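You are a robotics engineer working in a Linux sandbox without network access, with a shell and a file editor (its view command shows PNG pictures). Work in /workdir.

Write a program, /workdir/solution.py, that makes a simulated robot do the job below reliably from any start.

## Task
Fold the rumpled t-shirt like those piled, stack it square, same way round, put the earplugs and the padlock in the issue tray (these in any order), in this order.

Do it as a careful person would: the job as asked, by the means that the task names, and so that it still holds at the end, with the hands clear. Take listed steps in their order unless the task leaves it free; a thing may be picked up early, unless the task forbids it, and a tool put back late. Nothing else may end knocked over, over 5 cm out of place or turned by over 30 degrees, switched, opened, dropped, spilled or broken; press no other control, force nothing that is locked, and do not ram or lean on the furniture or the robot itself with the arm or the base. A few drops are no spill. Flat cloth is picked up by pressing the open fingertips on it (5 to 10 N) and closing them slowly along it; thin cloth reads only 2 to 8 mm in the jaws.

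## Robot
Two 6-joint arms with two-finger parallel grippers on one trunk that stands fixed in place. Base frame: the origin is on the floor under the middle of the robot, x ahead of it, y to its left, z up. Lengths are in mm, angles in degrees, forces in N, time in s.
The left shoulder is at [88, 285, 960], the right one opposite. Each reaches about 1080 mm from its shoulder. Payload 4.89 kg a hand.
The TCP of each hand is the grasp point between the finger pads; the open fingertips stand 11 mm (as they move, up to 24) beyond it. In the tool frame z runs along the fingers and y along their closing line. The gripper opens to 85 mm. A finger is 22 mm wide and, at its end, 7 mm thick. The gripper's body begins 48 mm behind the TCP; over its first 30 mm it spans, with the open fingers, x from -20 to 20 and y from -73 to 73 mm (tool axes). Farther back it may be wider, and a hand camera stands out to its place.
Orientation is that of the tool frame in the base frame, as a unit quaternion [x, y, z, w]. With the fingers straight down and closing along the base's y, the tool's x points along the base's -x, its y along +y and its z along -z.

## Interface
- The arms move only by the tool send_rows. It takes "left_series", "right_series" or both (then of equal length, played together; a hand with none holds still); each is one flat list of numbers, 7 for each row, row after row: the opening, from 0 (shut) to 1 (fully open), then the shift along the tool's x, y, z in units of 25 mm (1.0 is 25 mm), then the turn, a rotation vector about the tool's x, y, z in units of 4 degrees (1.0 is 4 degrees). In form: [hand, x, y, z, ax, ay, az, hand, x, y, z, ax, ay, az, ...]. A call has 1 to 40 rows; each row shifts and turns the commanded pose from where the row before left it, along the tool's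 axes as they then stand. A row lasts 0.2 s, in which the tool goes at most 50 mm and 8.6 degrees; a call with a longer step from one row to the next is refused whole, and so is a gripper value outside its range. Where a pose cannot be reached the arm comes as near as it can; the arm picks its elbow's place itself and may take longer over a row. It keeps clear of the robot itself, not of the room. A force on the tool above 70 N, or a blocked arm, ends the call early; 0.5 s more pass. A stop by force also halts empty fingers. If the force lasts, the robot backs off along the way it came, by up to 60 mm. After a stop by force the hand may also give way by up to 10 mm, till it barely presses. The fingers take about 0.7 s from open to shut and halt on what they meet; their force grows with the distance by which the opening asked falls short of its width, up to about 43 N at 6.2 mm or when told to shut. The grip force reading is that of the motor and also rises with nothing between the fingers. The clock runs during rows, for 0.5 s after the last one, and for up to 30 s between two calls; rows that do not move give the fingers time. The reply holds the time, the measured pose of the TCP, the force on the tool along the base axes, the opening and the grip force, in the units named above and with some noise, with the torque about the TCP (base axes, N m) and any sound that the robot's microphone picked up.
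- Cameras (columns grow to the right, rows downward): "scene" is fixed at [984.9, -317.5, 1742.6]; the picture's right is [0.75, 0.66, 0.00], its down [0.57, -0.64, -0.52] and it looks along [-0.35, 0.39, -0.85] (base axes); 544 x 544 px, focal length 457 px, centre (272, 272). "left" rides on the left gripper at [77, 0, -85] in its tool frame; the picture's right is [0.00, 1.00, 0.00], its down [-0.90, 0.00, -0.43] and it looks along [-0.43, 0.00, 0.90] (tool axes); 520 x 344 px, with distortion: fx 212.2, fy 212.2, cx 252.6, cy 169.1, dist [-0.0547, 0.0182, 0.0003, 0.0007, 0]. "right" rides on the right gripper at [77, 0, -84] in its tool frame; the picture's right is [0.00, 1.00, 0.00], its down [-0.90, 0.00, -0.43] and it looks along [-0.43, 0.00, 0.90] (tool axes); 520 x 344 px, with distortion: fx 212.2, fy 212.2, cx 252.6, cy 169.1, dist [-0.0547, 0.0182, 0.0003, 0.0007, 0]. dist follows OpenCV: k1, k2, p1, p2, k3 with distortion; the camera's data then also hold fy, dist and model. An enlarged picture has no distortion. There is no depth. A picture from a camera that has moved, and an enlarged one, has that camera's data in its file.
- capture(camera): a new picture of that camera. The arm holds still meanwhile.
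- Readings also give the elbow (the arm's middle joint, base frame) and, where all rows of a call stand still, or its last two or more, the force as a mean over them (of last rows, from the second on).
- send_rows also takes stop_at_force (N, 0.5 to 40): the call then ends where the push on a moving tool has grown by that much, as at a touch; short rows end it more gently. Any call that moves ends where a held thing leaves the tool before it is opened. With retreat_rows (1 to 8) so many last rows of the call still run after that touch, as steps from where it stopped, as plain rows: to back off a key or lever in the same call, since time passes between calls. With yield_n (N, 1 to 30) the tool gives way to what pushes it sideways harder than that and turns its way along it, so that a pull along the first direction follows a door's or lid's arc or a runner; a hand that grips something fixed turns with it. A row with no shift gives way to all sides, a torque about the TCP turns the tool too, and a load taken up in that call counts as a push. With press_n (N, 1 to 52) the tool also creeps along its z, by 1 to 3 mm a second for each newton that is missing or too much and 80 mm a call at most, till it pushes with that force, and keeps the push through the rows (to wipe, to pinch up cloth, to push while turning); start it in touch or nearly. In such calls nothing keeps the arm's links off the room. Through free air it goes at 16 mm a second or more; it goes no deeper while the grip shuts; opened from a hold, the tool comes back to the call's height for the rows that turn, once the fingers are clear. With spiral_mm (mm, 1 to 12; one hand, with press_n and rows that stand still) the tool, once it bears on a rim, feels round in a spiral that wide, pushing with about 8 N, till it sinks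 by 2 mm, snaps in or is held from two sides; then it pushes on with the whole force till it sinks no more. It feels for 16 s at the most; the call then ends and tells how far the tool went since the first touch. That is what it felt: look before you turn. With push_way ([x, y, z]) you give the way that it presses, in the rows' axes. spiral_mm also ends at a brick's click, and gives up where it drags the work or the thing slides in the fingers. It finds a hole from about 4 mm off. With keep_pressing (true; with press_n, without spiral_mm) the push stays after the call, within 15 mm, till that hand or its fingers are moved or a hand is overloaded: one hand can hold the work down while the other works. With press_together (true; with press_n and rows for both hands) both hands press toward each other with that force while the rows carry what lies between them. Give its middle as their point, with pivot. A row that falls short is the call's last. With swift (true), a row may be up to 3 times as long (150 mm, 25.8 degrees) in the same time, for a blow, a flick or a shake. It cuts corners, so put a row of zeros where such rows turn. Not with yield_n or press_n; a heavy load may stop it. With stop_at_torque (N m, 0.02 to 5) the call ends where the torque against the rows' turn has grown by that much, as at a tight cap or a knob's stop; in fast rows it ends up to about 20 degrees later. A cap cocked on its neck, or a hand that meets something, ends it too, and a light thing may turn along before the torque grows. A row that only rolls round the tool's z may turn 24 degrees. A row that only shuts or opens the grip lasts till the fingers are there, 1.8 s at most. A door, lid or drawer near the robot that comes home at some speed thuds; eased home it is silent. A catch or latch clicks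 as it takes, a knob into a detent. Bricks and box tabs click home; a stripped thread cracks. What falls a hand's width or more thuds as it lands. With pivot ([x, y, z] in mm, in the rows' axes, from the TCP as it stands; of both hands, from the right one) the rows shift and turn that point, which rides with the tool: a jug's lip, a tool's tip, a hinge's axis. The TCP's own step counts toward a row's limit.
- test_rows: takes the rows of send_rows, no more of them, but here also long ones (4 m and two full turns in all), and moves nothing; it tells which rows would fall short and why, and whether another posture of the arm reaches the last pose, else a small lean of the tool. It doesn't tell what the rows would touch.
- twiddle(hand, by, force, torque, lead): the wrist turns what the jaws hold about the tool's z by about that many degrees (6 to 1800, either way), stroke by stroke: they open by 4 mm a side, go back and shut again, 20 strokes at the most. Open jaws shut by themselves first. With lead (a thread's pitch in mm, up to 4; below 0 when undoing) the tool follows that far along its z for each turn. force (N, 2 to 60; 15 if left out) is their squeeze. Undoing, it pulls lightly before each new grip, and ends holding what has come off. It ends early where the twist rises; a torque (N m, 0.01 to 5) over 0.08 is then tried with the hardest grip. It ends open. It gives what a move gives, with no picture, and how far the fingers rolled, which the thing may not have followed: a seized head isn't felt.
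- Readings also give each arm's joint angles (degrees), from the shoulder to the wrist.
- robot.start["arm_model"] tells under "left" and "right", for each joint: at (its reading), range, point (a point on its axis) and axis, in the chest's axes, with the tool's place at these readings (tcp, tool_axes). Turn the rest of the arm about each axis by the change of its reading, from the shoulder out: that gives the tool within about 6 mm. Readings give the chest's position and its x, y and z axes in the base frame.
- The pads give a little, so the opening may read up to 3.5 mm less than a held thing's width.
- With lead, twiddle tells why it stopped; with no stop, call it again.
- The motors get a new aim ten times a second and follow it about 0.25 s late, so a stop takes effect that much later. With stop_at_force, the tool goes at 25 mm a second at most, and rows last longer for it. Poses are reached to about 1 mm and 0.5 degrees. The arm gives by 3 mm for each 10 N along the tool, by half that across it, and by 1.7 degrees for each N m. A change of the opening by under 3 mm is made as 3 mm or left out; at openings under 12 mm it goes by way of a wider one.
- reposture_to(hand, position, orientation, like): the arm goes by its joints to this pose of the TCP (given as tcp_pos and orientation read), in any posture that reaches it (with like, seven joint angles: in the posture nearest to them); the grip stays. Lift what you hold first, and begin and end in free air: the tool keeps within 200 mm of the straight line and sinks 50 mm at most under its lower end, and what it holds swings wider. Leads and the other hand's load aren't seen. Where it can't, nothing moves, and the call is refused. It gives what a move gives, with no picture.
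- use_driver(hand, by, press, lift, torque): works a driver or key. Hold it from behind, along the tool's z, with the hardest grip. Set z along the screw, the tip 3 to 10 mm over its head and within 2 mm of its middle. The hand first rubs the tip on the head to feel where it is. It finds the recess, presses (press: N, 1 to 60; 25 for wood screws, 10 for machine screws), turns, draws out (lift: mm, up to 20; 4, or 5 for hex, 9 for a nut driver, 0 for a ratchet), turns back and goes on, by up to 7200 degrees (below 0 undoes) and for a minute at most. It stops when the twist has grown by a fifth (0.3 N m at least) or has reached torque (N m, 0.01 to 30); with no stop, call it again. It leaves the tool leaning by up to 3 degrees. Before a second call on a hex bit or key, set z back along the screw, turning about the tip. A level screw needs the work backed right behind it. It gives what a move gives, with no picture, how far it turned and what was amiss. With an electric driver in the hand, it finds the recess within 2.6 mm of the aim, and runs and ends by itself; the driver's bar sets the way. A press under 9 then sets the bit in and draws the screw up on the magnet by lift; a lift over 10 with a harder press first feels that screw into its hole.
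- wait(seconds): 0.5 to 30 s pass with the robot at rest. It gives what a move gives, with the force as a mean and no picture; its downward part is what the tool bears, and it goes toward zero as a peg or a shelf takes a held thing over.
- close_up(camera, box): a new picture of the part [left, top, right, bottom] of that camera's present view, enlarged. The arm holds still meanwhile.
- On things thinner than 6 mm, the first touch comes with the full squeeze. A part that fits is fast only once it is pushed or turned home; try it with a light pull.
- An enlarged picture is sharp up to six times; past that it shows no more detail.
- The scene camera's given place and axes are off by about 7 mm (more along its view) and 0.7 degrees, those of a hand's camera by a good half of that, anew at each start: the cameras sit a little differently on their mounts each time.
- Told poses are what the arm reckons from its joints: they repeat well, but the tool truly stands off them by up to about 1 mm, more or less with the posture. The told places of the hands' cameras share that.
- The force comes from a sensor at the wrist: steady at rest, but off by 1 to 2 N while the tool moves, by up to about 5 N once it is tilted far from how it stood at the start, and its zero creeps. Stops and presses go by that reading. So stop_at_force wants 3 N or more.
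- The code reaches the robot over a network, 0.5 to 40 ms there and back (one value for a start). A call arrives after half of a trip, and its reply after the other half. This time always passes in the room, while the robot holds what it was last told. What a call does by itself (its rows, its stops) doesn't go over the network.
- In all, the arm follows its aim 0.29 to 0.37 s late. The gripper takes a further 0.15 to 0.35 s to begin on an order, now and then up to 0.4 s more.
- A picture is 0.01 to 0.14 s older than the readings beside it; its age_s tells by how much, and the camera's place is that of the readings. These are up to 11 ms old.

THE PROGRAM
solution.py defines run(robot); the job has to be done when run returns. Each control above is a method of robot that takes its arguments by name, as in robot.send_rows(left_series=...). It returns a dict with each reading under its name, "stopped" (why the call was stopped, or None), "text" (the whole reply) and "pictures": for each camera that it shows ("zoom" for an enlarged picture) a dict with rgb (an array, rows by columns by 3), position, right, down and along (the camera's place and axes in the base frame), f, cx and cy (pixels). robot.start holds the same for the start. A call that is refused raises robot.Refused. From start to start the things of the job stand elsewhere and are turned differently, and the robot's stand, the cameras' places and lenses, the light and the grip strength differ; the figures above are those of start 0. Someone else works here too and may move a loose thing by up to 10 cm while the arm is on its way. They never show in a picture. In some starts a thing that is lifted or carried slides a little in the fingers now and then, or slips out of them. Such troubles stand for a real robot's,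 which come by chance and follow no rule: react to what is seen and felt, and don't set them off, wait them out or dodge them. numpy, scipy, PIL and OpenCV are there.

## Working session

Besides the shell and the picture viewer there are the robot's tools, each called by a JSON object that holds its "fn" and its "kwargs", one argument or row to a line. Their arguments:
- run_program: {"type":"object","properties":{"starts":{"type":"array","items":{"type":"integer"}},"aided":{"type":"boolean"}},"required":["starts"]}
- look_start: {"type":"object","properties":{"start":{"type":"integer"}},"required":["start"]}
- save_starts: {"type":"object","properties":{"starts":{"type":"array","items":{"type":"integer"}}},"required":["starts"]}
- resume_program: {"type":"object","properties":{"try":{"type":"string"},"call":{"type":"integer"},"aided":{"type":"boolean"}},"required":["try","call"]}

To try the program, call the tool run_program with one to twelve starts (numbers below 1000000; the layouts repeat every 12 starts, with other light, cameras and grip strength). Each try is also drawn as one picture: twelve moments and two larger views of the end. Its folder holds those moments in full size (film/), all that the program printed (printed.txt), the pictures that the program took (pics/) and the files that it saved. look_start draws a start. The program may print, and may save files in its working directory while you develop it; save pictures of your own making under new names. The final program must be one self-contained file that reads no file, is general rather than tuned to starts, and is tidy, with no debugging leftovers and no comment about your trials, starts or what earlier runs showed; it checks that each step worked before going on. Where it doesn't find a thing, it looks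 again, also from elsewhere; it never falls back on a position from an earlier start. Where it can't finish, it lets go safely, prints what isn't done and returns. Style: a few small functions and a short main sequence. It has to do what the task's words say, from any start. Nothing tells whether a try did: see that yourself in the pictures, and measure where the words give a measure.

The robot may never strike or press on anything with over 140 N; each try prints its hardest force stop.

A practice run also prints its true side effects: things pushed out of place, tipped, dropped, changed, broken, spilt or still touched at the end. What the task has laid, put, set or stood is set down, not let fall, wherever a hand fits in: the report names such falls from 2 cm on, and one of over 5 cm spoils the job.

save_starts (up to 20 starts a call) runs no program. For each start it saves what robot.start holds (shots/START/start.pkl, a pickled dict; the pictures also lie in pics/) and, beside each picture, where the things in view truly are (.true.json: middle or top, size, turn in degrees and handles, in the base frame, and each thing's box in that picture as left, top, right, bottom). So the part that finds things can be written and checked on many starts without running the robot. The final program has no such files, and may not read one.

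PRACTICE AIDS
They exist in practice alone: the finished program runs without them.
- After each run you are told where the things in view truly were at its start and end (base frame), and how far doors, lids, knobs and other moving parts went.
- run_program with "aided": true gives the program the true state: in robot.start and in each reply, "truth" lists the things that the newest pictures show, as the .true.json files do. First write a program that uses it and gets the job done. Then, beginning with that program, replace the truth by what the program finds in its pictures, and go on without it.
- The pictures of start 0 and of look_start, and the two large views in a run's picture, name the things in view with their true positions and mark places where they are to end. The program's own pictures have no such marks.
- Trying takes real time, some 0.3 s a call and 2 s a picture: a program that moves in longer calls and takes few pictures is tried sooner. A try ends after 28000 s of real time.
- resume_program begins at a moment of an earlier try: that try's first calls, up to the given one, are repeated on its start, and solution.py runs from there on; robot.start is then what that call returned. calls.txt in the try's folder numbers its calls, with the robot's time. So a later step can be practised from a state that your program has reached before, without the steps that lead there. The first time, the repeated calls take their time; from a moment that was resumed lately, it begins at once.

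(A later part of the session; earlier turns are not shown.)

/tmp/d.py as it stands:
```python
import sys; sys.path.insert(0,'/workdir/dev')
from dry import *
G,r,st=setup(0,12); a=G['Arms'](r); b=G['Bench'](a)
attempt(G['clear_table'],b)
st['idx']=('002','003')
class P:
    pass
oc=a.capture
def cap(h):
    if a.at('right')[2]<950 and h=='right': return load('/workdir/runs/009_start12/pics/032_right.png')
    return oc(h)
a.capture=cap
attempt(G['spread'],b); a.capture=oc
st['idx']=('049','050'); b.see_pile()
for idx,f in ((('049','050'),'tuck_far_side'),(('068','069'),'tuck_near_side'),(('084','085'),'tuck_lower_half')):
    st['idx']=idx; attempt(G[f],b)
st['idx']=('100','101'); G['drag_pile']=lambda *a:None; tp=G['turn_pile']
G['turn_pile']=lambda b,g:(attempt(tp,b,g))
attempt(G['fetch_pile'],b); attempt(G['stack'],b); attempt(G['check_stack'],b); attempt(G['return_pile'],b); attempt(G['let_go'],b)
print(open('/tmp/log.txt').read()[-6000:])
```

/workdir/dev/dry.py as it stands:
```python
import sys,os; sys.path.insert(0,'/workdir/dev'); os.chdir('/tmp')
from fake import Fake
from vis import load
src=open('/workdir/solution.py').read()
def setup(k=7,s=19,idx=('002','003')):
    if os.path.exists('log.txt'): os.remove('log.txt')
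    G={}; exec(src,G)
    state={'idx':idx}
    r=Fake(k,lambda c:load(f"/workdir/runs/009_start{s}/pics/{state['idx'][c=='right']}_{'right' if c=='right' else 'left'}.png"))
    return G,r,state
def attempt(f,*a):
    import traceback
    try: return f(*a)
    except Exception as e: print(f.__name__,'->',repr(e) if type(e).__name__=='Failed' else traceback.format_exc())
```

```bash
cd /workdir; rm -rf /tmp/src_027; cp -r src /tmp/src_027; sed -i 's/lambda b,g:(attempt(tp,b,g))/lambda b,g,f:(attempt(tp,b,g,f))/' /tmp/d.py; python3 /tmp/d.py 2>&1 | grep -v "back own\|push\|pile (centre" | cut -c1-220 | head -60
```

```text
clear_table -> Failed('the right hand holds nothing')
return_pile -> Failed('the pile does not go back to its place')
, 748] F[0, 0, 0] w3 g20 | r [709, -214, 748] F[0, 0, 0] w3 g20
#114 t=141.0 w=4 carried | l [874, 371, 962] F[0, 0, 0] w3 g20 | r [893, -215, 962] F[0, 0, 0] w3 g20
#115 t=142.7 w=4 taut | l [873, 392, 962] F[0, 0, 0] w3 g20 | r [893, -236, 962] F[0, 0, 0] w3 g20
#116 t=146.2 w=4 carried | l [678, 392, 775] F[0, 0, 0] w3 g20 | r [697, -236, 775] F[0, 0, 0] w3 g20
    fold2 own [[758, 264, 743], [861, 79, 755], [821, 199, 741], [827, 369, 741]] neck [894, 227, 742] open 0.26 top 804.0
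#122 t=150.9 w=4 strip (centre=([807.,  75.]), yaw=89.3, length=(643.7), width=(266.0))
#125 t=159.8 w=4 touch | l [904, 25, 748] F[0, 0, 0] w42.5 g20 | r [691, 21, 748] F[0, 0, 0] w42.5 g20
#126 t=161.1 w=4 shut | l [904, 43, 748] F[0, 0, 0] w3 g20 | r [692, 39, 748] F[0, 0, 0] w3 g20
#127 t=165.0 w=4 carried | l [907, 305, 870] F[0, 0, 0] w3 g20 | r [695, 295, 864] F[0, 0, 0] w3 g20
    hang3 own [[758, 264, 743], [861, 79, 755], [821, 199, 741], [827, 369, 741]] neck [894, 227, 742] open 0.26 top 804.0
#129 t=169.1 w=4 carried | l [904, -15, 783] F[0, 0, 0] w3 g20 | r [691, -25, 777] F[0, 0, 0] w3 g20
    packet own [[758, 264, 743], [861, 79, 755], [821, 199, 741], [827, 369, 741]] neck [894, 227, 742] open 0.26 top 804.0 corners [[944, 380, 748], [797, 382, 749], [842, -127, 754], [895, -108, 762]]
#136 t=174.0 w=4 packet (centre=([808., 206.]), yaw=89.3, length=(373.8), width=(266.0))
#140 t=184.4 w=4 squeezed | l [924, -209, 773] F[0, 0, 0] w25.5 g20 | r [979, -525, 773] F[0, 0, 0] w25.5 g20
#141 t=191.7 w=4 turned | l [644, -206, 773] F[0, 0, 0] w25.5 g20 | r [965, -224, 773] F[0, 0, 0] w25.5 g20
#145 t=196.7 w=4 goal (centre=([ 804., -187.]), yaw=89.3, length=360.2, width=290.4)
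#148 t=205.4 w=4 touch | l [692, 43, 748] F[0, 0, 0] w42.5 g20 | r [904, 34, 748] F[0, 0, 0] w42.5 g20
#149 t=206.1 w=4 shut | l [692, 43, 748] F[0, 0, 0] w3 g20 | r [904, 34, 748] F[0, 0, 0] w3 g20
#151 t=218.5 w=4 slid | l [804, -280, 818] F[0, 0, 0] w3 g20 | r [839, -500, 824] F[0, 0, 0] w3 g20
    stacked own [[758, 264, 743], [861, 79, 755], [821, 199, 741], [827, 369, 741]] neck [894, 227, 742] open 0.26 top 804.0 corners [[944, 380, 748], [797, 382, 749], [842, -127, 754], [895, -108, 762]]
```

{"fn": "run_program", "kwargs": {
  "starts": [120,121,122,123,124,125,126,127,128,129,130,131],
  "aided": true
}}

```text
start 120: the program ran to its end; ended at 515 s after 301 calls; force stops 0; side effects: none; picture: runs/027_start120/film.png
truly, at the start (base frame, mm): rumpled orange t-shirt middle [859.0, 139.0, 759.0], its own corners (two of the hem, then the upper outer ends) [[758.0, 264.0, 743.0], [861.0, 79.0, 755.0], [821.0, 199.0, 741.0], [827.0, 369.0, 741.0]], the middle of its top edge [894.0, 227.0, 742.0], 26% lying open; earplugs middle [666.0, -253.0, 751.0], turned -71.0 degrees; issue tray top [812.0, 546.0, 744.0], turned -70.0 degrees; padlock middle [685.0, -85.0, 750.0], turned 17.0 degrees
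truly, at the end (base frame, mm): rumpled orange t-shirt middle [914.0, -346.0, 792.0], its own corners (two of the hem, then the upper outer ends) [[1029.0, -291.0, 792.0], [1036.0, -371.0, 785.0], [998.0, -296.0, 793.0], [980.0, -378.0, 790.0]], the middle of its top edge [1084.0, -311.0, 781.0], 27% lying open; earplugs middle [857.0, 558.0, 755.0], turned -70.0 degrees; issue tray top [811.0, 544.0, 744.0], turned -70.0 degrees; padlock middle [764.0, 548.0, 754.0], turned 20.0 degrees

start 121: the program ran to its end; ended at 538 s after 302 calls; force stops 0; side effects: none; picture: runs/027_start121/film.png
truly, at the start (base frame, mm): rumpled orange t-shirt middle [867.0, 0.0, 759.0], its own corners (two of the hem, then the upper outer ends) [[783.0, 136.0, 743.0], [863.0, -60.0, 755.0], [837.0, 64.0, 741.0], [865.0, 232.0, 741.0]], the middle of its top edge [913.0, 83.0, 742.0], 25% lying open; earplugs middle [752.0, -313.0, 751.0], turned -88.0 degrees; issue tray top [941.0, 336.0, 744.0], turned -92.0 degrees; padlock middle [712.0, -486.0, 750.0], turned -170.0 degrees
truly, at the end (base frame, mm): rumpled orange t-shirt middle [963.0, -511.0, 791.0], its own corners (two of the hem, then the upper outer ends) [[1095.0, -469.0, 794.0], [1077.0, -558.0, 785.0], [1030.0, -431.0, 790.0], [1032.0, -544.0, 790.0]], the middle of its top edge [1134.0, -478.0, 781.0], 27% lying open; earplugs middle [991.0, 339.0, 755.0], turned -94.0 degrees; issue tray top [938.0, 338.0, 744.0], turned -93.0 degrees; padlock middle [900.0, 324.0, 754.0], turned 177.0 degrees

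start 122: the program ran to its end; ended at 562 s after 316 calls; force stops 0; side effects: none; picture: runs/027_start122/film.png
truly, at the start (base frame, mm): rumpled orange t-shirt middle [821.0, 0.0, 759.0], its own corners (two of the hem, then the upper outer ends) [[756.0, 146.0, 743.0], [808.0, -59.0, 755.0], [800.0, 68.0, 741.0], [850.0, 230.0, 741.0]], the middle of its top edge [877.0, 75.0, 742.0], 26% lying open; earplugs middle [664.0, -359.0, 751.0], turned -95.0 degrees; issue tray top [810.0, 367.0, 744.0], turned -57.0 degrees; padlock middle [679.0, -541.0, 750.0], turned -178.0 degrees; issue tray middle [810.0, 367.0, 757.0], turned -57.0 degrees
truly, at the end (base frame, mm): rumpled orange t-shirt middle [911.0, -485.0, 790.0], its own corners (two of the hem, then the upper outer ends) [[1046.0, -473.0, 788.0], [1029.0, -541.0, 786.0], [992.0, -432.0, 797.0], [978.0, -526.0, 789.0]], the middle of its top edge [1097.0, -495.0, 781.0], 28% lying open; earplugs middle [849.0, 404.0, 755.0], turned -57.0 degrees; issue tray top [811.0, 371.0, 744.0], turned -57.0 degrees; padlock middle [776.0, 344.0, 754.0], turned -147.0 degrees

start 123: the program ran to its end; ended at 494 s after 291 calls; force stops 0; side effects: none; picture: runs/027_start123/film.png
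truly, at the start (base frame, mm): rumpled orange t-shirt middle [771.0, 103.0, 759.0], its own corners (two of the hem, then the upper outer ends) [[691.0, 241.0, 743.0], [764.0, 43.0, 755.0], [743.0, 168.0, 741.0], [776.0, 335.0, 741.0]], the middle of its top edge [819.0, 184.0, 742.0], 26% lying open; earplugs middle [630.0, -181.0, 751.0], turned -77.0 degrees; issue tray top [852.0, 445.0, 744.0], turned -107.0 degrees; padlock middle [636.0, -393.0, 750.0], turned -179.0 degrees; issue tray middle [852.0, 445.0, 757.0], turned -107.0 degrees; folded orange t-shirt middle [925.0, -392.0, 769.0], turned -86.0 degrees; folded orange t-shirt middle [941.0, -395.0, 749.0], turned -89.0 degrees
truly, at the end (base frame, mm): rumpled orange t-shirt middle [904.0, -375.0, 790.0], its own corners (two of the hem, then the upper outer ends) [[1020.0, -333.0, 789.0], [1035.0, -395.0, 788.0], [992.0, -357.0, 793.0], [973.0, -336.0, 789.0]], the middle of its top edge [1089.0, -359.0, 779.0], 28% lying open; earplugs middle [898.0, 436.0, 755.0], turned -106.0 degrees; issue tray top [852.0, 450.0, 744.0], turned -107.0 degrees; padlock middle [801.0, 445.0, 754.0], turned 164.0 degrees

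start 124: the program ran to its end; ended at 541 s after 309 calls; force stops 0; side effects: none; picture: runs/027_start124/film.png
truly, at the start (base frame, mm): rumpled orange t-shirt middle [777.0, -17.0, 759.0], its own corners (two of the hem, then the upper outer ends) [[667.0, 100.0, 743.0], [784.0, -77.0, 755.0], [735.0, 40.0, 741.0], [729.0, 210.0, 741.0]], the middle of its top edge [805.0, 73.0, 742.0], 26% lying open; earplugs middle [643.0, -306.0, 751.0], turned -99.0 degrees; issue tray top [751.0, 359.0, 744.0], turned -60.0 degrees; padlock middle [640.0, -533.0, 750.0], turned -169.0 degrees; folded orange t-shirt middle [897.0, -508.0, 769.0], turned -79.0 degrees; folded orange t-shirt middle [913.0, -506.0, 749.0], turned -81.0 degrees; issue tray middle [751.0, 359.0, 757.0], turned -60.0 degrees
truly, at the end (base frame, mm): rumpled orange t-shirt middle [874.0, -524.0, 790.0], its own corners (two of the hem, then the upper outer ends) [[983.0, -441.0, 787.0], [1000.0, -555.0, 787.0], [943.0, -444.0, 792.0], [960.0, -557.0, 792.0]], the middle of its top edge [1063.0, -500.0, 781.0], 30% lying open; earplugs middle [789.0, 372.0, 755.0], turned -59.0 degrees; issue tray top [750.0, 353.0, 744.0], turned -60.0 degrees; padlock middle [720.0, 315.0, 754.0], turned -150.0 degrees

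start 125: the program ran to its end; ended at 505 s after 294 calls; force stops 0; side effects: none; picture: runs/027_start125/film.png
truly, at the start (base frame, mm): rumpled orange t-shirt middle [726.0, 194.0, 759.0], its own corners (two of the hem, then the upper outer ends) [[620.0, 313.0, 743.0], [732.0, 133.0, 755.0], [686.0, 252.0, 741.0], [685.0, 422.0, 741.0]], the middle of its top edge [757.0, 283.0, 742.0], 26% lying open; earplugs middle [621.0, -187.0, 751.0], turned -90.0 degrees; issue tray top [769.0, 557.0, 744.0], turned -72.0 degrees; padlock middle [619.0, -295.0, 750.0], turned -178.0 degrees
truly, at the end (base frame, mm): rumpled orange t-shirt middle [850.0, -280.0, 790.0], its own corners (two of the hem, then the upper outer ends) [[980.0, -238.0, 788.0], [990.0, -332.0, 788.0], [925.0, -224.0, 790.0], [916.0, -332.0, 791.0]], the middle of its top edge [1028.0, -277.0, 781.0], 28% lying open; earplugs middle [811.0, 575.0, 755.0], turned -72.0 degrees; issue tray top [767.0, 558.0, 744.0], turned -72.0 degrees; padlock middle [730.0, 527.0, 754.0], turned -161.0 degrees

start 126: the program ran to its end; ended at 517 s after 302 calls; force stops 0; side effects: none; picture: runs/027_start126/film.png
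truly, at the start (base frame, mm): rumpled orange t-shirt middle [846.0, 115.0, 759.0], its own corners (two of the hem, then the upper outer ends) [[754.0, 246.0, 743.0], [844.0, 54.0, 755.0], [812.0, 177.0, 741.0], [830.0, 346.0, 741.0]], the middle of its top edge [886.0, 200.0, 742.0], 26% lying open; earplugs middle [697.0, -318.0, 751.0], turned -79.0 degrees; issue tray top [881.0, 445.0, 744.0], turned -83.0 degrees; padlock middle [707.0, -433.0, 750.0], turned 176.0 degrees; issue tray middle [881.0, 445.0, 757.0], turned -83.0 degrees
truly, at the end (base frame, mm): rumpled orange t-shirt middle [958.0, -391.0, 790.0], its own corners (two of the hem, then the upper outer ends) [[1051.0, -366.0, 789.0], [1074.0, -452.0, 788.0], [1036.0, -389.0, 795.0], [1054.0, -361.0, 797.0]], the middle of its top edge [1150.0, -407.0, 781.0], 30% lying open; earplugs middle [922.0, 441.0, 755.0], turned -84.0 degrees; issue tray top [881.0, 440.0, 744.0], turned -84.0 degrees; padlock middle [837.0, 418.0, 754.0], turned -174.0 degrees

start 127: the program ran to its end; ended at 510 s after 308 calls; force stops 0; side effects: none; picture: runs/027_start127/film.png
truly, at the start (base frame, mm): rumpled orange t-shirt middle [792.0, 136.0, 759.0], its own corners (two of the hem, then the upper outer ends) [[678.0, 249.0, 743.0], [802.0, 76.0, 755.0], [748.0, 191.0, 741.0], [736.0, 361.0, 741.0]], the middle of its top edge [817.0, 227.0, 742.0], 25% lying open; earplugs middle [675.0, -257.0, 751.0], turned 127.0 degrees; issue tray top [770.0, 555.0, 744.0], turned -90.0 degrees; padlock middle [686.0, -355.0, 750.0], turned -174.0 degrees; issue tray middle [770.0, 555.0, 757.0], turned -90.0 degrees
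truly, at the end (base frame, mm): rumpled orange t-shirt middle [895.0, -357.0, 789.0], its own corners (two of the hem, then the upper outer ends) [[1044.0, -317.0, 782.0], [994.0, -431.0, 787.0], [995.0, -319.0, 787.0], [929.0, -374.0, 788.0]], the middle of its top edge [1083.0, -324.0, 781.0], 29% lying open; earplugs middle [820.0, 567.0, 755.0], turned 90.0 degrees; issue tray top [770.0, 559.0, 744.0], turned -90.0 degrees; padlock middle [730.0, 550.0, 754.0], turned -180.0 degrees

start 128: the program ran to its end; ended at 529 s after 323 calls; force stops 0; side effects: none; picture: runs/027_start128/film.png
truly, at the start (base frame, mm): rumpled orange t-shirt middle [728.0, 80.0, 759.0], its own corners (two of the hem, then the upper outer ends) [[628.0, 205.0, 743.0], [730.0, 20.0, 755.0], [690.0, 140.0, 741.0], [698.0, 311.0, 741.0]], the middle of its top edge [763.0, 168.0, 742.0], 25% lying open; earplugs middle [663.0, -265.0, 751.0], turned -82.0 degrees; issue tray top [820.0, 431.0, 744.0], turned -93.0 degrees; padlock middle [632.0, -387.0, 750.0], turned -178.0 degrees; issue tray middle [820.0, 431.0, 757.0], turned -93.0 degrees; folded orange t-shirt middle [897.0, -380.0, 769.0], turned -91.0 degrees; folded orange t-shirt middle [914.0, -390.0, 749.0], turned -94.0 degrees
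truly, at the end (base frame, mm): rumpled orange t-shirt middle [882.0, -393.0, 791.0], its own corners (two of the hem, then the upper outer ends) [[1015.0, -360.0, 791.0], [1008.0, -440.0, 787.0], [978.0, -358.0, 790.0], [952.0, -411.0, 788.0]], the middle of its top edge [1058.0, -359.0, 781.0], 28% lying open; earplugs middle [863.0, 434.0, 755.0], turned -93.0 degrees; issue tray top [819.0, 433.0, 744.0], turned -93.0 degrees; padlock middle [773.0, 422.0, 754.0], turned 177.0 degrees

start 129: the program ran to its end; ended at 494 s after 295 calls; force stops 0; side effects: none; picture: runs/027_start129/film.png
truly, at the start (base frame, mm): rumpled orange t-shirt middle [886.0, 98.0, 759.0], its own corners (two of the hem, then the upper outer ends) [[816.0, 242.0, 743.0], [876.0, 39.0, 755.0], [863.0, 165.0, 741.0], [908.0, 330.0, 741.0]], the middle of its top edge [940.0, 176.0, 742.0], 25% lying open; earplugs middle [723.0, -282.0, 751.0], turned -74.0 degrees; issue tray top [895.0, 442.0, 744.0], turned -113.0 degrees; padlock middle [725.0, -446.0, 750.0], turned -173.0 degrees; issue tray middle [895.0, 442.0, 757.0], turned -113.0 degrees
truly, at the end (base frame, mm): rumpled orange t-shirt middle [955.0, -392.0, 789.0], its own corners (two of the hem, then the upper outer ends) [[1063.0, -322.0, 788.0], [1071.0, -417.0, 786.0], [1031.0, -313.0, 789.0], [1025.0, -411.0, 789.0]], the middle of its top edge [1148.0, -367.0, 781.0], 30% lying open; earplugs middle [932.0, 428.0, 755.0], turned -112.0 degrees; issue tray top [893.0, 444.0, 744.0], turned -112.0 degrees; padlock middle [846.0, 447.0, 754.0], turned 157.0 degrees

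start 130: the program ran to its end; ended at 510 s after 299 calls; force stops 0; side effects: none; picture: runs/027_start130/film.png
truly, at the start (base frame, mm): rumpled orange t-shirt middle [855.0, 205.0, 759.0], its own corners (two of the hem, then the upper outer ends) [[749.0, 325.0, 743.0], [860.0, 144.0, 755.0], [815.0, 263.0, 741.0], [814.0, 433.0, 741.0]], the middle of its top edge [887.0, 294.0, 742.0], 26% lying open; earplugs middle [745.0, -109.0, 751.0], turned -113.0 degrees; issue tray top [832.0, 600.0, 744.0], turned -64.0 degrees; padlock middle [762.0, -294.0, 750.0], turned 169.0 degrees
truly, at the end (base frame, mm): rumpled orange t-shirt middle [1047.0, -268.0, 793.0], its own corners (two of the hem, then the upper outer ends) [[1172.0, -263.0, 783.0], [1189.0, -309.0, 783.0], [1094.0, -203.0, 789.0], [1113.0, -255.0, 793.0]], the middle of its top edge [1256.0, -281.0, 785.0], 28% lying open; earplugs middle [876.0, 629.0, 755.0], turned -63.0 degrees; issue tray top [834.0, 601.0, 744.0], turned -64.0 degrees; padlock middle [798.0, 577.0, 754.0], turned -154.0 degrees

start 131: the program ran to its end; ended at 538 s after 303 calls; force stops 0; side effects: none; picture: runs/027_start131/film.png
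truly, at the start (base frame, mm): rumpled orange t-shirt middle [774.0, -9.0, 759.0], its own corners (two of the hem, then the upper outer ends) [[655.0, 98.0, 743.0], [787.0, -68.0, 755.0], [727.0, 44.0, 741.0], [706.0, 213.0, 741.0]], the middle of its top edge [795.0, 84.0, 742.0], 26% lying open; earplugs middle [649.0, -249.0, 751.0], turned 115.0 degrees; issue tray top [721.0, 385.0, 744.0], turned -57.0 degrees; padlock middle [628.0, -511.0, 750.0], turned 164.0 degrees
truly, at the end (base frame, mm): rumpled orange t-shirt middle [887.0, -503.0, 793.0], its own corners (two of the hem, then the upper outer ends) [[1002.0, -447.0, 783.0], [1033.0, -480.0, 783.0], [894.0, -428.0, 793.0], [955.0, -478.0, 792.0]], the middle of its top edge [1091.0, -456.0, 781.0], 28% lying open; earplugs middle [759.0, 421.0, 755.0], turned 123.0 degrees; issue tray top [722.0, 392.0, 744.0], turned -57.0 degrees; padlock middle [693.0, 357.0, 754.0], turned -147.0 degrees
```

```bash
cd /workdir; grep -H -E "FAILED|CLOSE|stopped" runs/027_*/log.txt | cut -c1-200; python3 dev/nums.py 027; python3 dev/ret.py 027; python3 dev/fin.py 027 stacked 4; cp pics/t.png pics/a.png; python3 dev/fin.py 027 home 4
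```

```text
runs/027_start120/log.txt:  stopped: stopped in row 3 (left hand): the held thing left the tool; the commanded pose is now the measured one
runs/027_start120/log.txt:#239 t=427.3 w=2738 FAILED move_item: the fingers met something at the earplugs | l [690, 330, 1256] F[0, 0, 0] w85.2 g0.1 | r [664, -556, 779] F[0, 0, 3] w64.3 g0.9
runs/027_start121/log.txt:  CLOSE 33 w2/hand [951.  62. 748.] [744.  50. 800.]
runs/027_start121/log.txt:  CLOSE 20 body/w2 [744.  34. 778.] [949.  29. 748.]
runs/027_start122/log.txt:  CLOSE 28 w2/hand [1008.  225. 1000.] [751. 146. 872.]
runs/027_start122/log.txt:  CLOSE 27 w2/hand [1008.  225. 1000.] [752. 148. 867.]
runs/027_start122/log.txt:  CLOSE 27 w2/hand [1007.  225. 1003.] [752. 144. 871.]
runs/027_start123/log.txt:  stopped: stopped in row 3 (right hand): the held thing left the tool; the commanded pose is now the measured one
runs/027_start123/log.txt:  stopped: stopped in row 4 (left hand): the held thing left the tool; the commanded pose is now the measured one
runs/027_start124/log.txt:  stopped: stopped in row 3 (right hand): the held thing left the tool; the commanded pose is now the measured one
runs/027_start126/log.txt:#46 t=44.7 w=46 FAILED move_item: the right hand holds nothing | l [690, 330, 1255] F[0, 0, 0] w85.3 g0.1 | r [698, -320, 767] F[0, 0, 0] w0.0 g22.9
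runs/027_start127/log.txt:  CLOSE 34 w2/hand [884.  68. 748.] [669.  72. 800.]
runs/027_start127/log.txt:#272 t=459.5 w=2840 FAILED move_item: the right hand holds nothing | l [690, 331, 1254] F[-1, 0, 0] w85.1 g0.1 | r [664, -547, 768] F[0, 1, 0] w0.0 g19.7
runs/027_start128/log.txt:#106 t=153.0 w=602 FAILED unroll_shoulders: there is nothing under the fingers | l [713, 217, 754] F[-1, 0, 2] w85.2 g0.8 | r [806, -234, 753] F[0, 1, 4] w85.2 g0.7
runs/027_start129/log.txt:  stopped: stopped in row 3 (right hand): the held thing left the tool; the commanded pose is now the measured one
runs/027_start130/log.txt:  CLOSE 25 w2/hand [940.  82. 748.] [741.  81. 800.]
runs/027_start130/log.txt:  CLOSE 30 body/w2 [741.  55. 772.] [935.  42. 748.]
runs/027_start130/log.txt:  stopped: stopped in row 1 (right hand): the held thing left the tool; the commanded pose is now the measured one
runs/027_start131/log.txt:  stopped: stopped in row 3 (left hand): the held thing left the tool; the commanded pose is now the measured one
120 len 563 | seam yaw 96.4 neck -271 H2 3 line 644 | fold1 yaw 90.4 neck -142 H2 -118 | strip 668x264 top y 432 neck -13 z 776 | packet 365x264 neck -20 z 789 hem y 34,48
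121 len 556 | seam yaw 95.0 neck -256 H2 -2 line 657 | fold1 yaw 89.9 neck -143 H2 -91 | strip 668x262 top y 430 neck -16 z 765 | packet 362x262 neck -22 z 784 hem y 26,49
122 len 553 | seam yaw 95.3 neck -259 H2 0 line 653 | fold1 yaw 89.0 neck -140 H2 -103 | strip 676x264 top y 433 neck -16 z 767 | packet 365x264 neck -9 z 782 hem y 46,36
123 len 567 | seam yaw 92.2 neck -288 H2 -6 line 655 | fold1 yaw 89.6 neck -156 H2 -110 | strip 676x264 top y 439 neck -20 z 770 | packet 374x264 neck -25 z 785 hem y 53,55
124 len 549 | seam yaw 92.4 neck -238 H2 1 line 643 | fold1 yaw 89.3 neck -116 H2 -96 | strip 661x262 top y 430 neck 12 z 769 | packet 366x262 neck 14 z 786 hem y 58,38
125 len 565 | seam yaw 94.2 neck -251 H2 0 line 657 | fold1 yaw 90.0 neck -131 H2 -103 | strip 678x266 top y 431 neck -2 z 768 | packet 369x266 neck -7 z 782 hem y 54,46
126 len 559 | seam yaw 94.3 neck -270 H2 -16 line 647 | fold1 yaw 91.4 neck -129 H2 -97 | strip 677x262 top y 449 neck -0 z 768 | packet 374x262 neck 1 z 786 hem y 85,58
127 len 612 | seam yaw 89.4 neck -282 H2 14 line 638 | fold1 yaw 87.3 neck -172 H2 -97 | strip 688x268 top y 444 neck -38 z 766 | packet 367x268 neck -37 z 791 hem y 28,72
128 len 559 | seam yaw 96.6 neck -271 H2 -5 line 636 | fold1 yaw 91.3 neck -150 H2 -104 | strip 671x264 top y 442 neck -14 z 773 | packet 362x264 neck -25 z 789 hem y 27,46
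129 len 555 | seam yaw 92.9 neck -263 H2 5 line 654 | fold1 yaw 88.3 neck -135 H2 -109 | strip 667x272 top y 424 neck 1 z 764 | packet 371x272 neck 4 z 787 hem y 57,62
130 len 573 | seam yaw 92.6 neck -240 H2 -9 line 647 | fold1 yaw 88.8 neck -143 H2 -106 | strip 692x252 top y 455 neck -10 z 780 | packet 373x252 neck -10 z 793 hem y 57,46
131 len 560 | seam yaw 93.7 neck -253 H2 -7 line 663 | fold1 yaw 88.8 neck -123 H2 -110 | strip 692x254 top y 429 neck 8 z 782 | packet 366x254 neck 9 z 798 hem y 58,32
120 x958 10/12 d302 > 15/10 d307 hands 8  | shirt   1  -1 low 15  -1 -5 at 915 -254 7 | shirt   1   3 low 16  -5 -4 at 926 -359 8
121 x1012 10/12 d298 > 11/9 d310 hands -1  | shirt  -0   2 low 18   7 -6 at 972 -253 -4 | shirt  -0   4 low 19   5 -6 at 974 -423 -1 | shirt  -0   6 low 20  -1 -6 at 980 -507 5
122 x945 12/11 d302 > 13/9 d311 hands -8  | shirt   1  -2 low 14   2 -3 at 968 -257 -11 | shirt   0  -0 low 15   1 -3 at 948 -429 -7 | shirt   0  -0 low 15   2 -3 at 931 -486 -6
123 x898 12/10 d305 > 14/9 d306 hands 3  | shirt   7 -11 low 18   1 -3 at 911 -253 2 | shirt   6 -11 low 19  -4 -1 at 903 -402 -1
124 x890 12/9 d305 > 14/8 d303 hands 10  | shirt   1   0 low 18  -7 -3 at 840 -254 10 | shirt   1   7 low 19  -6 -2 at 871 -434 10 | shirt   1   8 low 19  -6 -2 at 886 -507 10
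125 x888 12/9 d303 > 12/10 d307 hands -3  | shirt  -1  -6 low 18   9 -3 at 866 -251 -4 | shirt  -1  -5 low 18   6 -3 at 862 -293 -2
126 x958 10/12 d300 > 9/10 d309 hands -4  | shirt  -0  -1 low 13   4 -4 at 969 -252 -7 | shirt   1   2 low 13   4 -4 at 963 -395 -6
127 x923 12/13 d307 > 11/10 d306 hands 2  | shirt  -8  11 low 27  -2 -1 at 919 -247 5 | shirt  -9  13 low 27  -1 -1 at 931 -348 3
128 x902 12/12 d303 > 12/10 d309 hands -1  | shirt  -0  -2 low 17   8 -4 at 897 -251 -2 | shirt  -1   2 low 19   2 -3 at 899 -385 1
129 x975 11/12 d301 > 16/9 d308 hands 6  | shirt   0   1 low 19   3 -5 at 963 -254 5 | shirt  -0   6 low 20  -5 -4 at 977 -376 7
130 x994 11/10 d302 > 14/9 d312 hands 2  | shirt   3   2 low 20  10 -5 at 977 -255 -2 | shirt   3   4 low 20  10 -6 at 982 -272 -1 | shirt   6   4 low  7   7 -6 at 1071 -287 -2
131 x890 12/12 d306 > 14/9 d303 hands 12  | shirt   0  -1 low 15  -6 -2 at 858 -257 10 | shirt   0  -1 low 14  -2 -2 at 906 -422 14 | shirt  -0  -1 low 11   4 -2 at 930 -504 18
120 top 817.0 open 0.28 neck [164. -31.] corners [[155, 124], [146, -154], [-177, -134], [-171, 123]] hem [[109, -58], [107, 22]] low slab [16.  4.] -5.0
121 top 814.0 open 0.27 neck [157. -20.] corners [[151, 123], [145, -140], [-164, -130], [-170, 120]] hem [[119, -33], [92, 53]] low slab [17. 13.] -7.0
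122 top 813.0 open 0.29 neck [166.  -7.] corners [[138, 149], [162, -120], [-167, -141], [-183, 122]] hem [[113, -25], [102, 45]] low slab [17.  5.] -4.0
123 top 813.0 open 0.29 neck [179. -37.] corners [[155, 139], [171, -141], [-169, -135], [-152, 129]] hem [[110, -58], [126, 1]] low slab [17.  2.] -2.0
124 top 815.0 open 0.3 neck [176.  15.] corners [[157, 148], [157, -131], [-173, -124], [-168, 139]] hem [[106, -56], [103, 58]] low slab [20.  4.] -3.0
125 top 812.0 open 0.29 neck [166. -15.] corners [[151, 138], [150, -147], [-170, -135], [-171, 126]] hem [[118, -54], [129, 40]] low slab [18.  4.] -3.0
126 top 815.0 open 0.3 neck [187.  -9.] corners [[161, 143], [178, -135], [-171, -132], [-167, 127]] hem [[84, -40], [114, 43]] low slab [14.  5.] -5.0
127 top 818.0 open 0.3 neck [161. -33.] corners [[176, -109], [-160, -144], [-187, 133], [146, 140]] hem [[121, -40], [73, 74]] low slab [18.  8.] -3.0
128 top 813.0 open 0.28 neck [162. -24.] corners [[143, 146], [151, -141], [-168, -130], [-180, 133]] hem [[117, -24], [108, 55]] low slab [17.  1.] -4.0
129 top 813.0 open 0.3 neck [171.   6.] corners [[162, -127], [-173, -137], [-176, 142], [165, 137]] hem [[92, -48], [88, 46]] low slab [18. 12.] -5.0
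130 top 826.0 open 0.28 neck [179. -18.] corners [[147, 102], [132, -148], [-187, -124], [-163, 137]] hem [[96, -29], [114, 13]] low slab [21. 15.] -6.0
131 top 825.0 open 0.28 neck [169.   6.] corners [[129, 118], [131, -132], [-187, -130], [-167, 138]] hem [[86, -32], [105, 10]] low slab [18.  9.] -3.0
120 top 816.0 open 0.28 neck [163. -28.] corners [[147, -152], [-166, -142], [-170, 127], [156, 127]] hem [[110, -54], [109, 25]] low slab [16. -5.] -4.0
121 top 813.0 open 0.27 neck [156. -15.] corners [[143, -136], [-167, -124], [-169, 128], [151, 129]] hem [[118, -28], [92, 59]] low slab [20. -1.] -6.0
122 top 812.0 open 0.28 neck [166.  -8.] corners [[-167, -141], [-183, 125], [139, 148], [161, -124]] hem [[113, -25], [103, 44]] low slab [15.  2.] -3.0
123 top 813.0 open 0.28 neck [185. -46.] corners [[-155, -157], [-149, 110], [155, 130], [177, -152]] hem [[116, -71], [132, -9]] low slab [19. -4.] -1.0
124 top 815.0 open 0.3 neck [176.  24.] corners [[160, -123], [-171, -118], [-168, 145], [159, 157]] hem [[107, -48], [104, 67]] low slab [19. -6.] -2.0
125 top 812.0 open 0.28 neck [165. -22.] corners [[145, -154], [-173, -136], [-168, 126], [154, 133]] hem [[116, -59], [129, 35]] low slab [18.  6.] -3.0
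126 top 814.0 open 0.3 neck [187.  -8.] corners [[-172, -130], [-165, 132], [164, 145], [178, -135]] hem [[84, -38], [116, 45]] low slab [13.  4.] -4.0
127 top 817.0 open 0.3 neck [153. -16.] corners [[153, -115], [-163, -142], [-205, 134], [130, 157]] hem [[114, -25], [61, 86]] low slab [27. -1.] -1.0
128 top 812.0 open 0.28 neck [159. -23.] corners [[148, -141], [-172, -126], [-179, 137], [144, 148]] hem [[116, -23], [108, 57]] low slab [19.  2.] -3.0
129 top 813.0 open 0.3 neck [171.  12.] corners [[160, -122], [-177, -128], [-180, 148], [165, 145]] hem [[92, -43], [88, 52]] low slab [20. -5.] -4.0
130 top 826.0 open 0.28 neck [185. -12.] corners [[140, -143], [-180, -127], [-160, 135], [150, 110]] hem [[100, -28], [119, 18]] low slab [7. 7.] -6.0
131 top 825.0 open 0.28 neck [168.   4.] corners [[130, -134], [-188, -131], [-165, 140], [131, 117]] hem [[86, -32], [105, 9]] low slab [11.  4.] -2.0
```

View /workdir/pics/t.png

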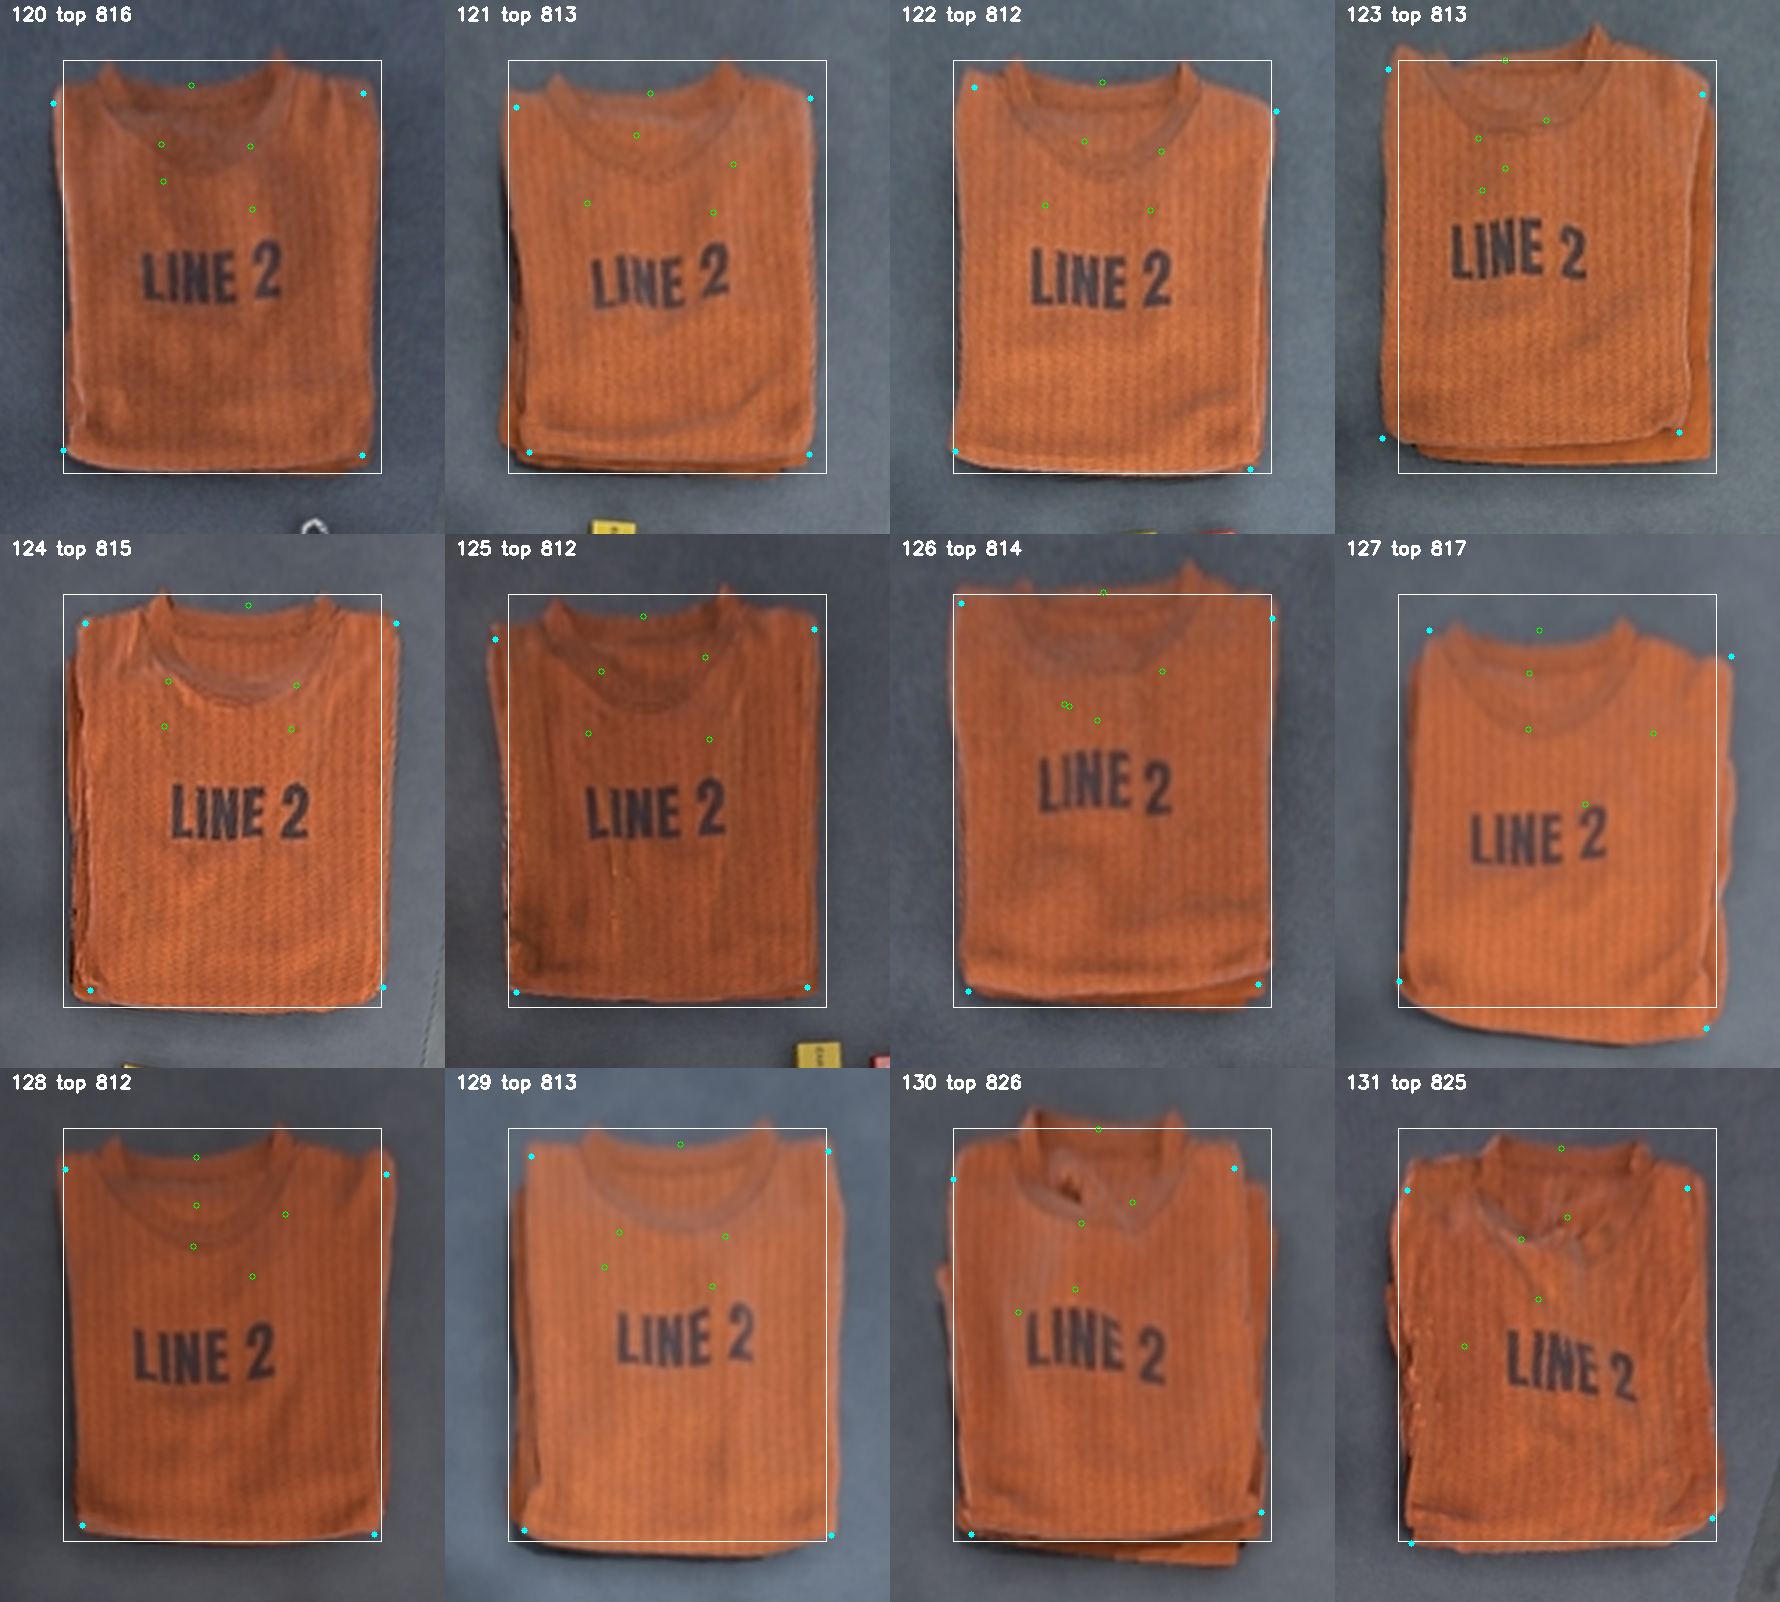

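```bash
cd /workdir; python3 dev/st.py 027 spread,fold1,fold2,packet 4 1.9 130,131,123,127 560,1150,-330,520; for s in 130 131 120; do grep -A22 "tuck_near_side" runs/027_start$s/log.txt | head -14 | cut -c1-220; done
```

```text
#119 t=192.1 w=917 == (tuck_near_side)
    fold1 own [[670, -161, 681], [874, -223, 742], [774, 296, 741], [641, 284, 581]] neck [851, 439, 742] open 0.64 top 762.0
#123 t=195.6 w=921 far fold ([986.  73.] 88.8)
#123 t=195.6 w=921 line ([719. 419.] [ 726. -212.] 631)
#126 t=202.9 w=949 touch | l [717, 395, 764] F[0, 0, 1] w42.8 g0.0 | r [725, -180, 764] F[-1, -1, 2] w42.8 g0.0
#127 t=209.2 w=1020 shut | l [735, 396, 766] F[-1, 0, 6] w5.7 g4.4 | r [744, -180, 766] F[0, -2, 7] w2.1 g34.1
#128 t=215.9 w=1091 again | l [735, 395, 766] F[0, 0, 3] w4.0 g12.2 | r [743, -180, 766] F[-1, -1, 7] w2.1 g33.6
#129 t=221.9 w=1183 again | l [735, 396, 766] F[0, 0, 3] w3.6 g14.3 | r [743, -180, 766] F[0, -1, 7] w2.1 g34.0
#130 t=225.4 w=1226 carried | l [921, 391, 959] F[0, -1, 0] w3.6 g13.5 | r [926, -185, 956] F[-2, -1, -1] w2.1 g33.5
#131 t=227.3 w=1241 taut | l [921, 412, 959] F[0, -1, 0] w3.6 g13.7 | r [926, -206, 956] F[-1, 0, -1] w2.1 g33.9
#132 t=231.0 w=1279 carried | l [725, 415, 772] F[0, -1, 2] w3.6 g14.0 | r [731, -202, 772] F[0, -1, 0] w2.1 g33.9
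#134 t=233.7 w=1299 == (tuck_lower_half)
    fold2 own [[831, -204, 745], [873, -219, 742], [773, 296, 742], [825, 320, 744]] neck [848, 450, 742] open 0.51 top 780.0
#138 t=236.8 w=1305 strip (centre=([850., 109.]), yaw=88.6, length=(692.3), width=(252.0))
#123 t=226.0 w=1216 == (tuck_near_side)
    fold1 own [[568, -184, 670], [761, -252, 742], [662, 262, 741], [542, 263, 589]] neck [762, 404, 742] open 0.62 top 763.0
#127 t=229.1 w=1224 far fold ([878.  64.] 88.8)
#127 t=229.1 w=1224 line ([611. 389.] [ 618. -230.] 619)
#130 t=236.5 w=1254 touch | l [611, 365, 765] F[1, 0, 1] w42.4 g0.0 | r [617, -198, 765] F[0, 0, 2] w42.4 g0.2
#131 t=242.8 w=1324 shut | l [629, 366, 766] F[0, 0, 7] w4.0 g12.1 | r [636, -198, 767] F[-1, 0, 7] w2.0 g33.3
#132 t=249.5 w=1411 again | l [629, 366, 767] F[1, 0, 3] w3.6 g13.9 | r [636, -198, 766] F[0, 0, 7] w2.0 g34.0
#133 t=253.0 w=1498 carried | l [814, 361, 958] F[1, -1, 0] w3.6 g14.4 | r [820, -202, 958] F[0, 0, 0] w2.0 g33.8
#134 t=255.0 w=1533 taut | l [814, 382, 957] F[1, -1, 0] w3.6 g13.7 | r [820, -223, 958] F[0, 0, 0] w2.0 g33.7
#135 t=259.4 w=1701 carried | l [618, 385, 772] F[1, -1, 2] w3.2 g33.6 | r [622, -220, 772] F[0, 0, 0] w2.0 g34.0
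#137 t=262.0 w=1723 == (tuck_lower_half)
    fold2 own [[716, -220, 744], [761, -249, 742], [661, 262, 741], [733, 304, 744]] neck [750, 422, 742] open 0.5 top 782.0
#141 t=265.1 w=1728 strip (centre=([739.,  83.]), yaw=89.5, length=(691.6), width=(254.0))
#144 t=273.8 w=1768 touch | l [831, 56, 766] F[1, -1, 2] w43.2 g0.4 | r [631, 52, 768] F[-1, -1, 2] w43.2 g0.2
#118 t=195.6 w=1060 == (tuck_near_side)
    fold1 own [[598, -236, 698], [820, -219, 742], [728, 320, 741], [586, 283, 574]] neck [791, 430, 742] open 0.64 top 769.0
#122 t=198.7 w=1067 far fold ([936.  35.] 90.4)
#122 t=198.7 w=1067 line ([659. 418.] [ 685. -236.] 655)
#125 t=206.2 w=1101 touch | l [660, 394, 765] F[0, 0, 1] w42.0 g0.5 | r [682, -206, 765] F[0, 0, 3] w42.4 g0.7
#126 t=212.5 w=1197 shut | l [679, 394, 766] F[-2, 0, 9] w4.0 g10.6 | r [700, -205, 766] F[1, 1, 6] w3.6 g13.0
#127 t=219.7 w=1288 again | l [679, 394, 768] F[-1, 0, 1] w3.6 g13.7 | r [700, -205, 766] F[1, 1, 7] w3.6 g12.3
#128 t=226.4 w=1374 again | l [679, 394, 768] F[-1, 0, 1] w3.6 g14.0 | r [700, -205, 767] F[0, 0, 3] w3.6 g16.8
#129 t=229.9 w=1420 carried | l [862, 396, 958] F[0, 0, -1] w3.6 g13.9 | r [886, -203, 957] F[0, 1, -1] w3.6 g17.0
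#130 t=232.0 w=1443 taut | l [861, 415, 957] F[0, -3, -1] w3.6 g14.4 | r [888, -221, 957] F[0, 4, 0] w3.6 g16.6
#131 t=235.7 w=1539 carried | l [666, 412, 777] F[0, -4, 1] w3.6 g13.9 | r [690, -224, 776] F[0, 4, 2] w3.6 g16.5
#133 t=238.5 w=1600 == (tuck_lower_half)
    fold2 own [[762, -233, 742], [820, -218, 742], [727, 318, 741], [809, 300, 745]] neck [761, 420, 742] open 0.5 top 776.0
#137 t=242.5 w=1729 strip (centre=([791.,  98.]), yaw=93.0, length=(667.8), width=(264.0))
```

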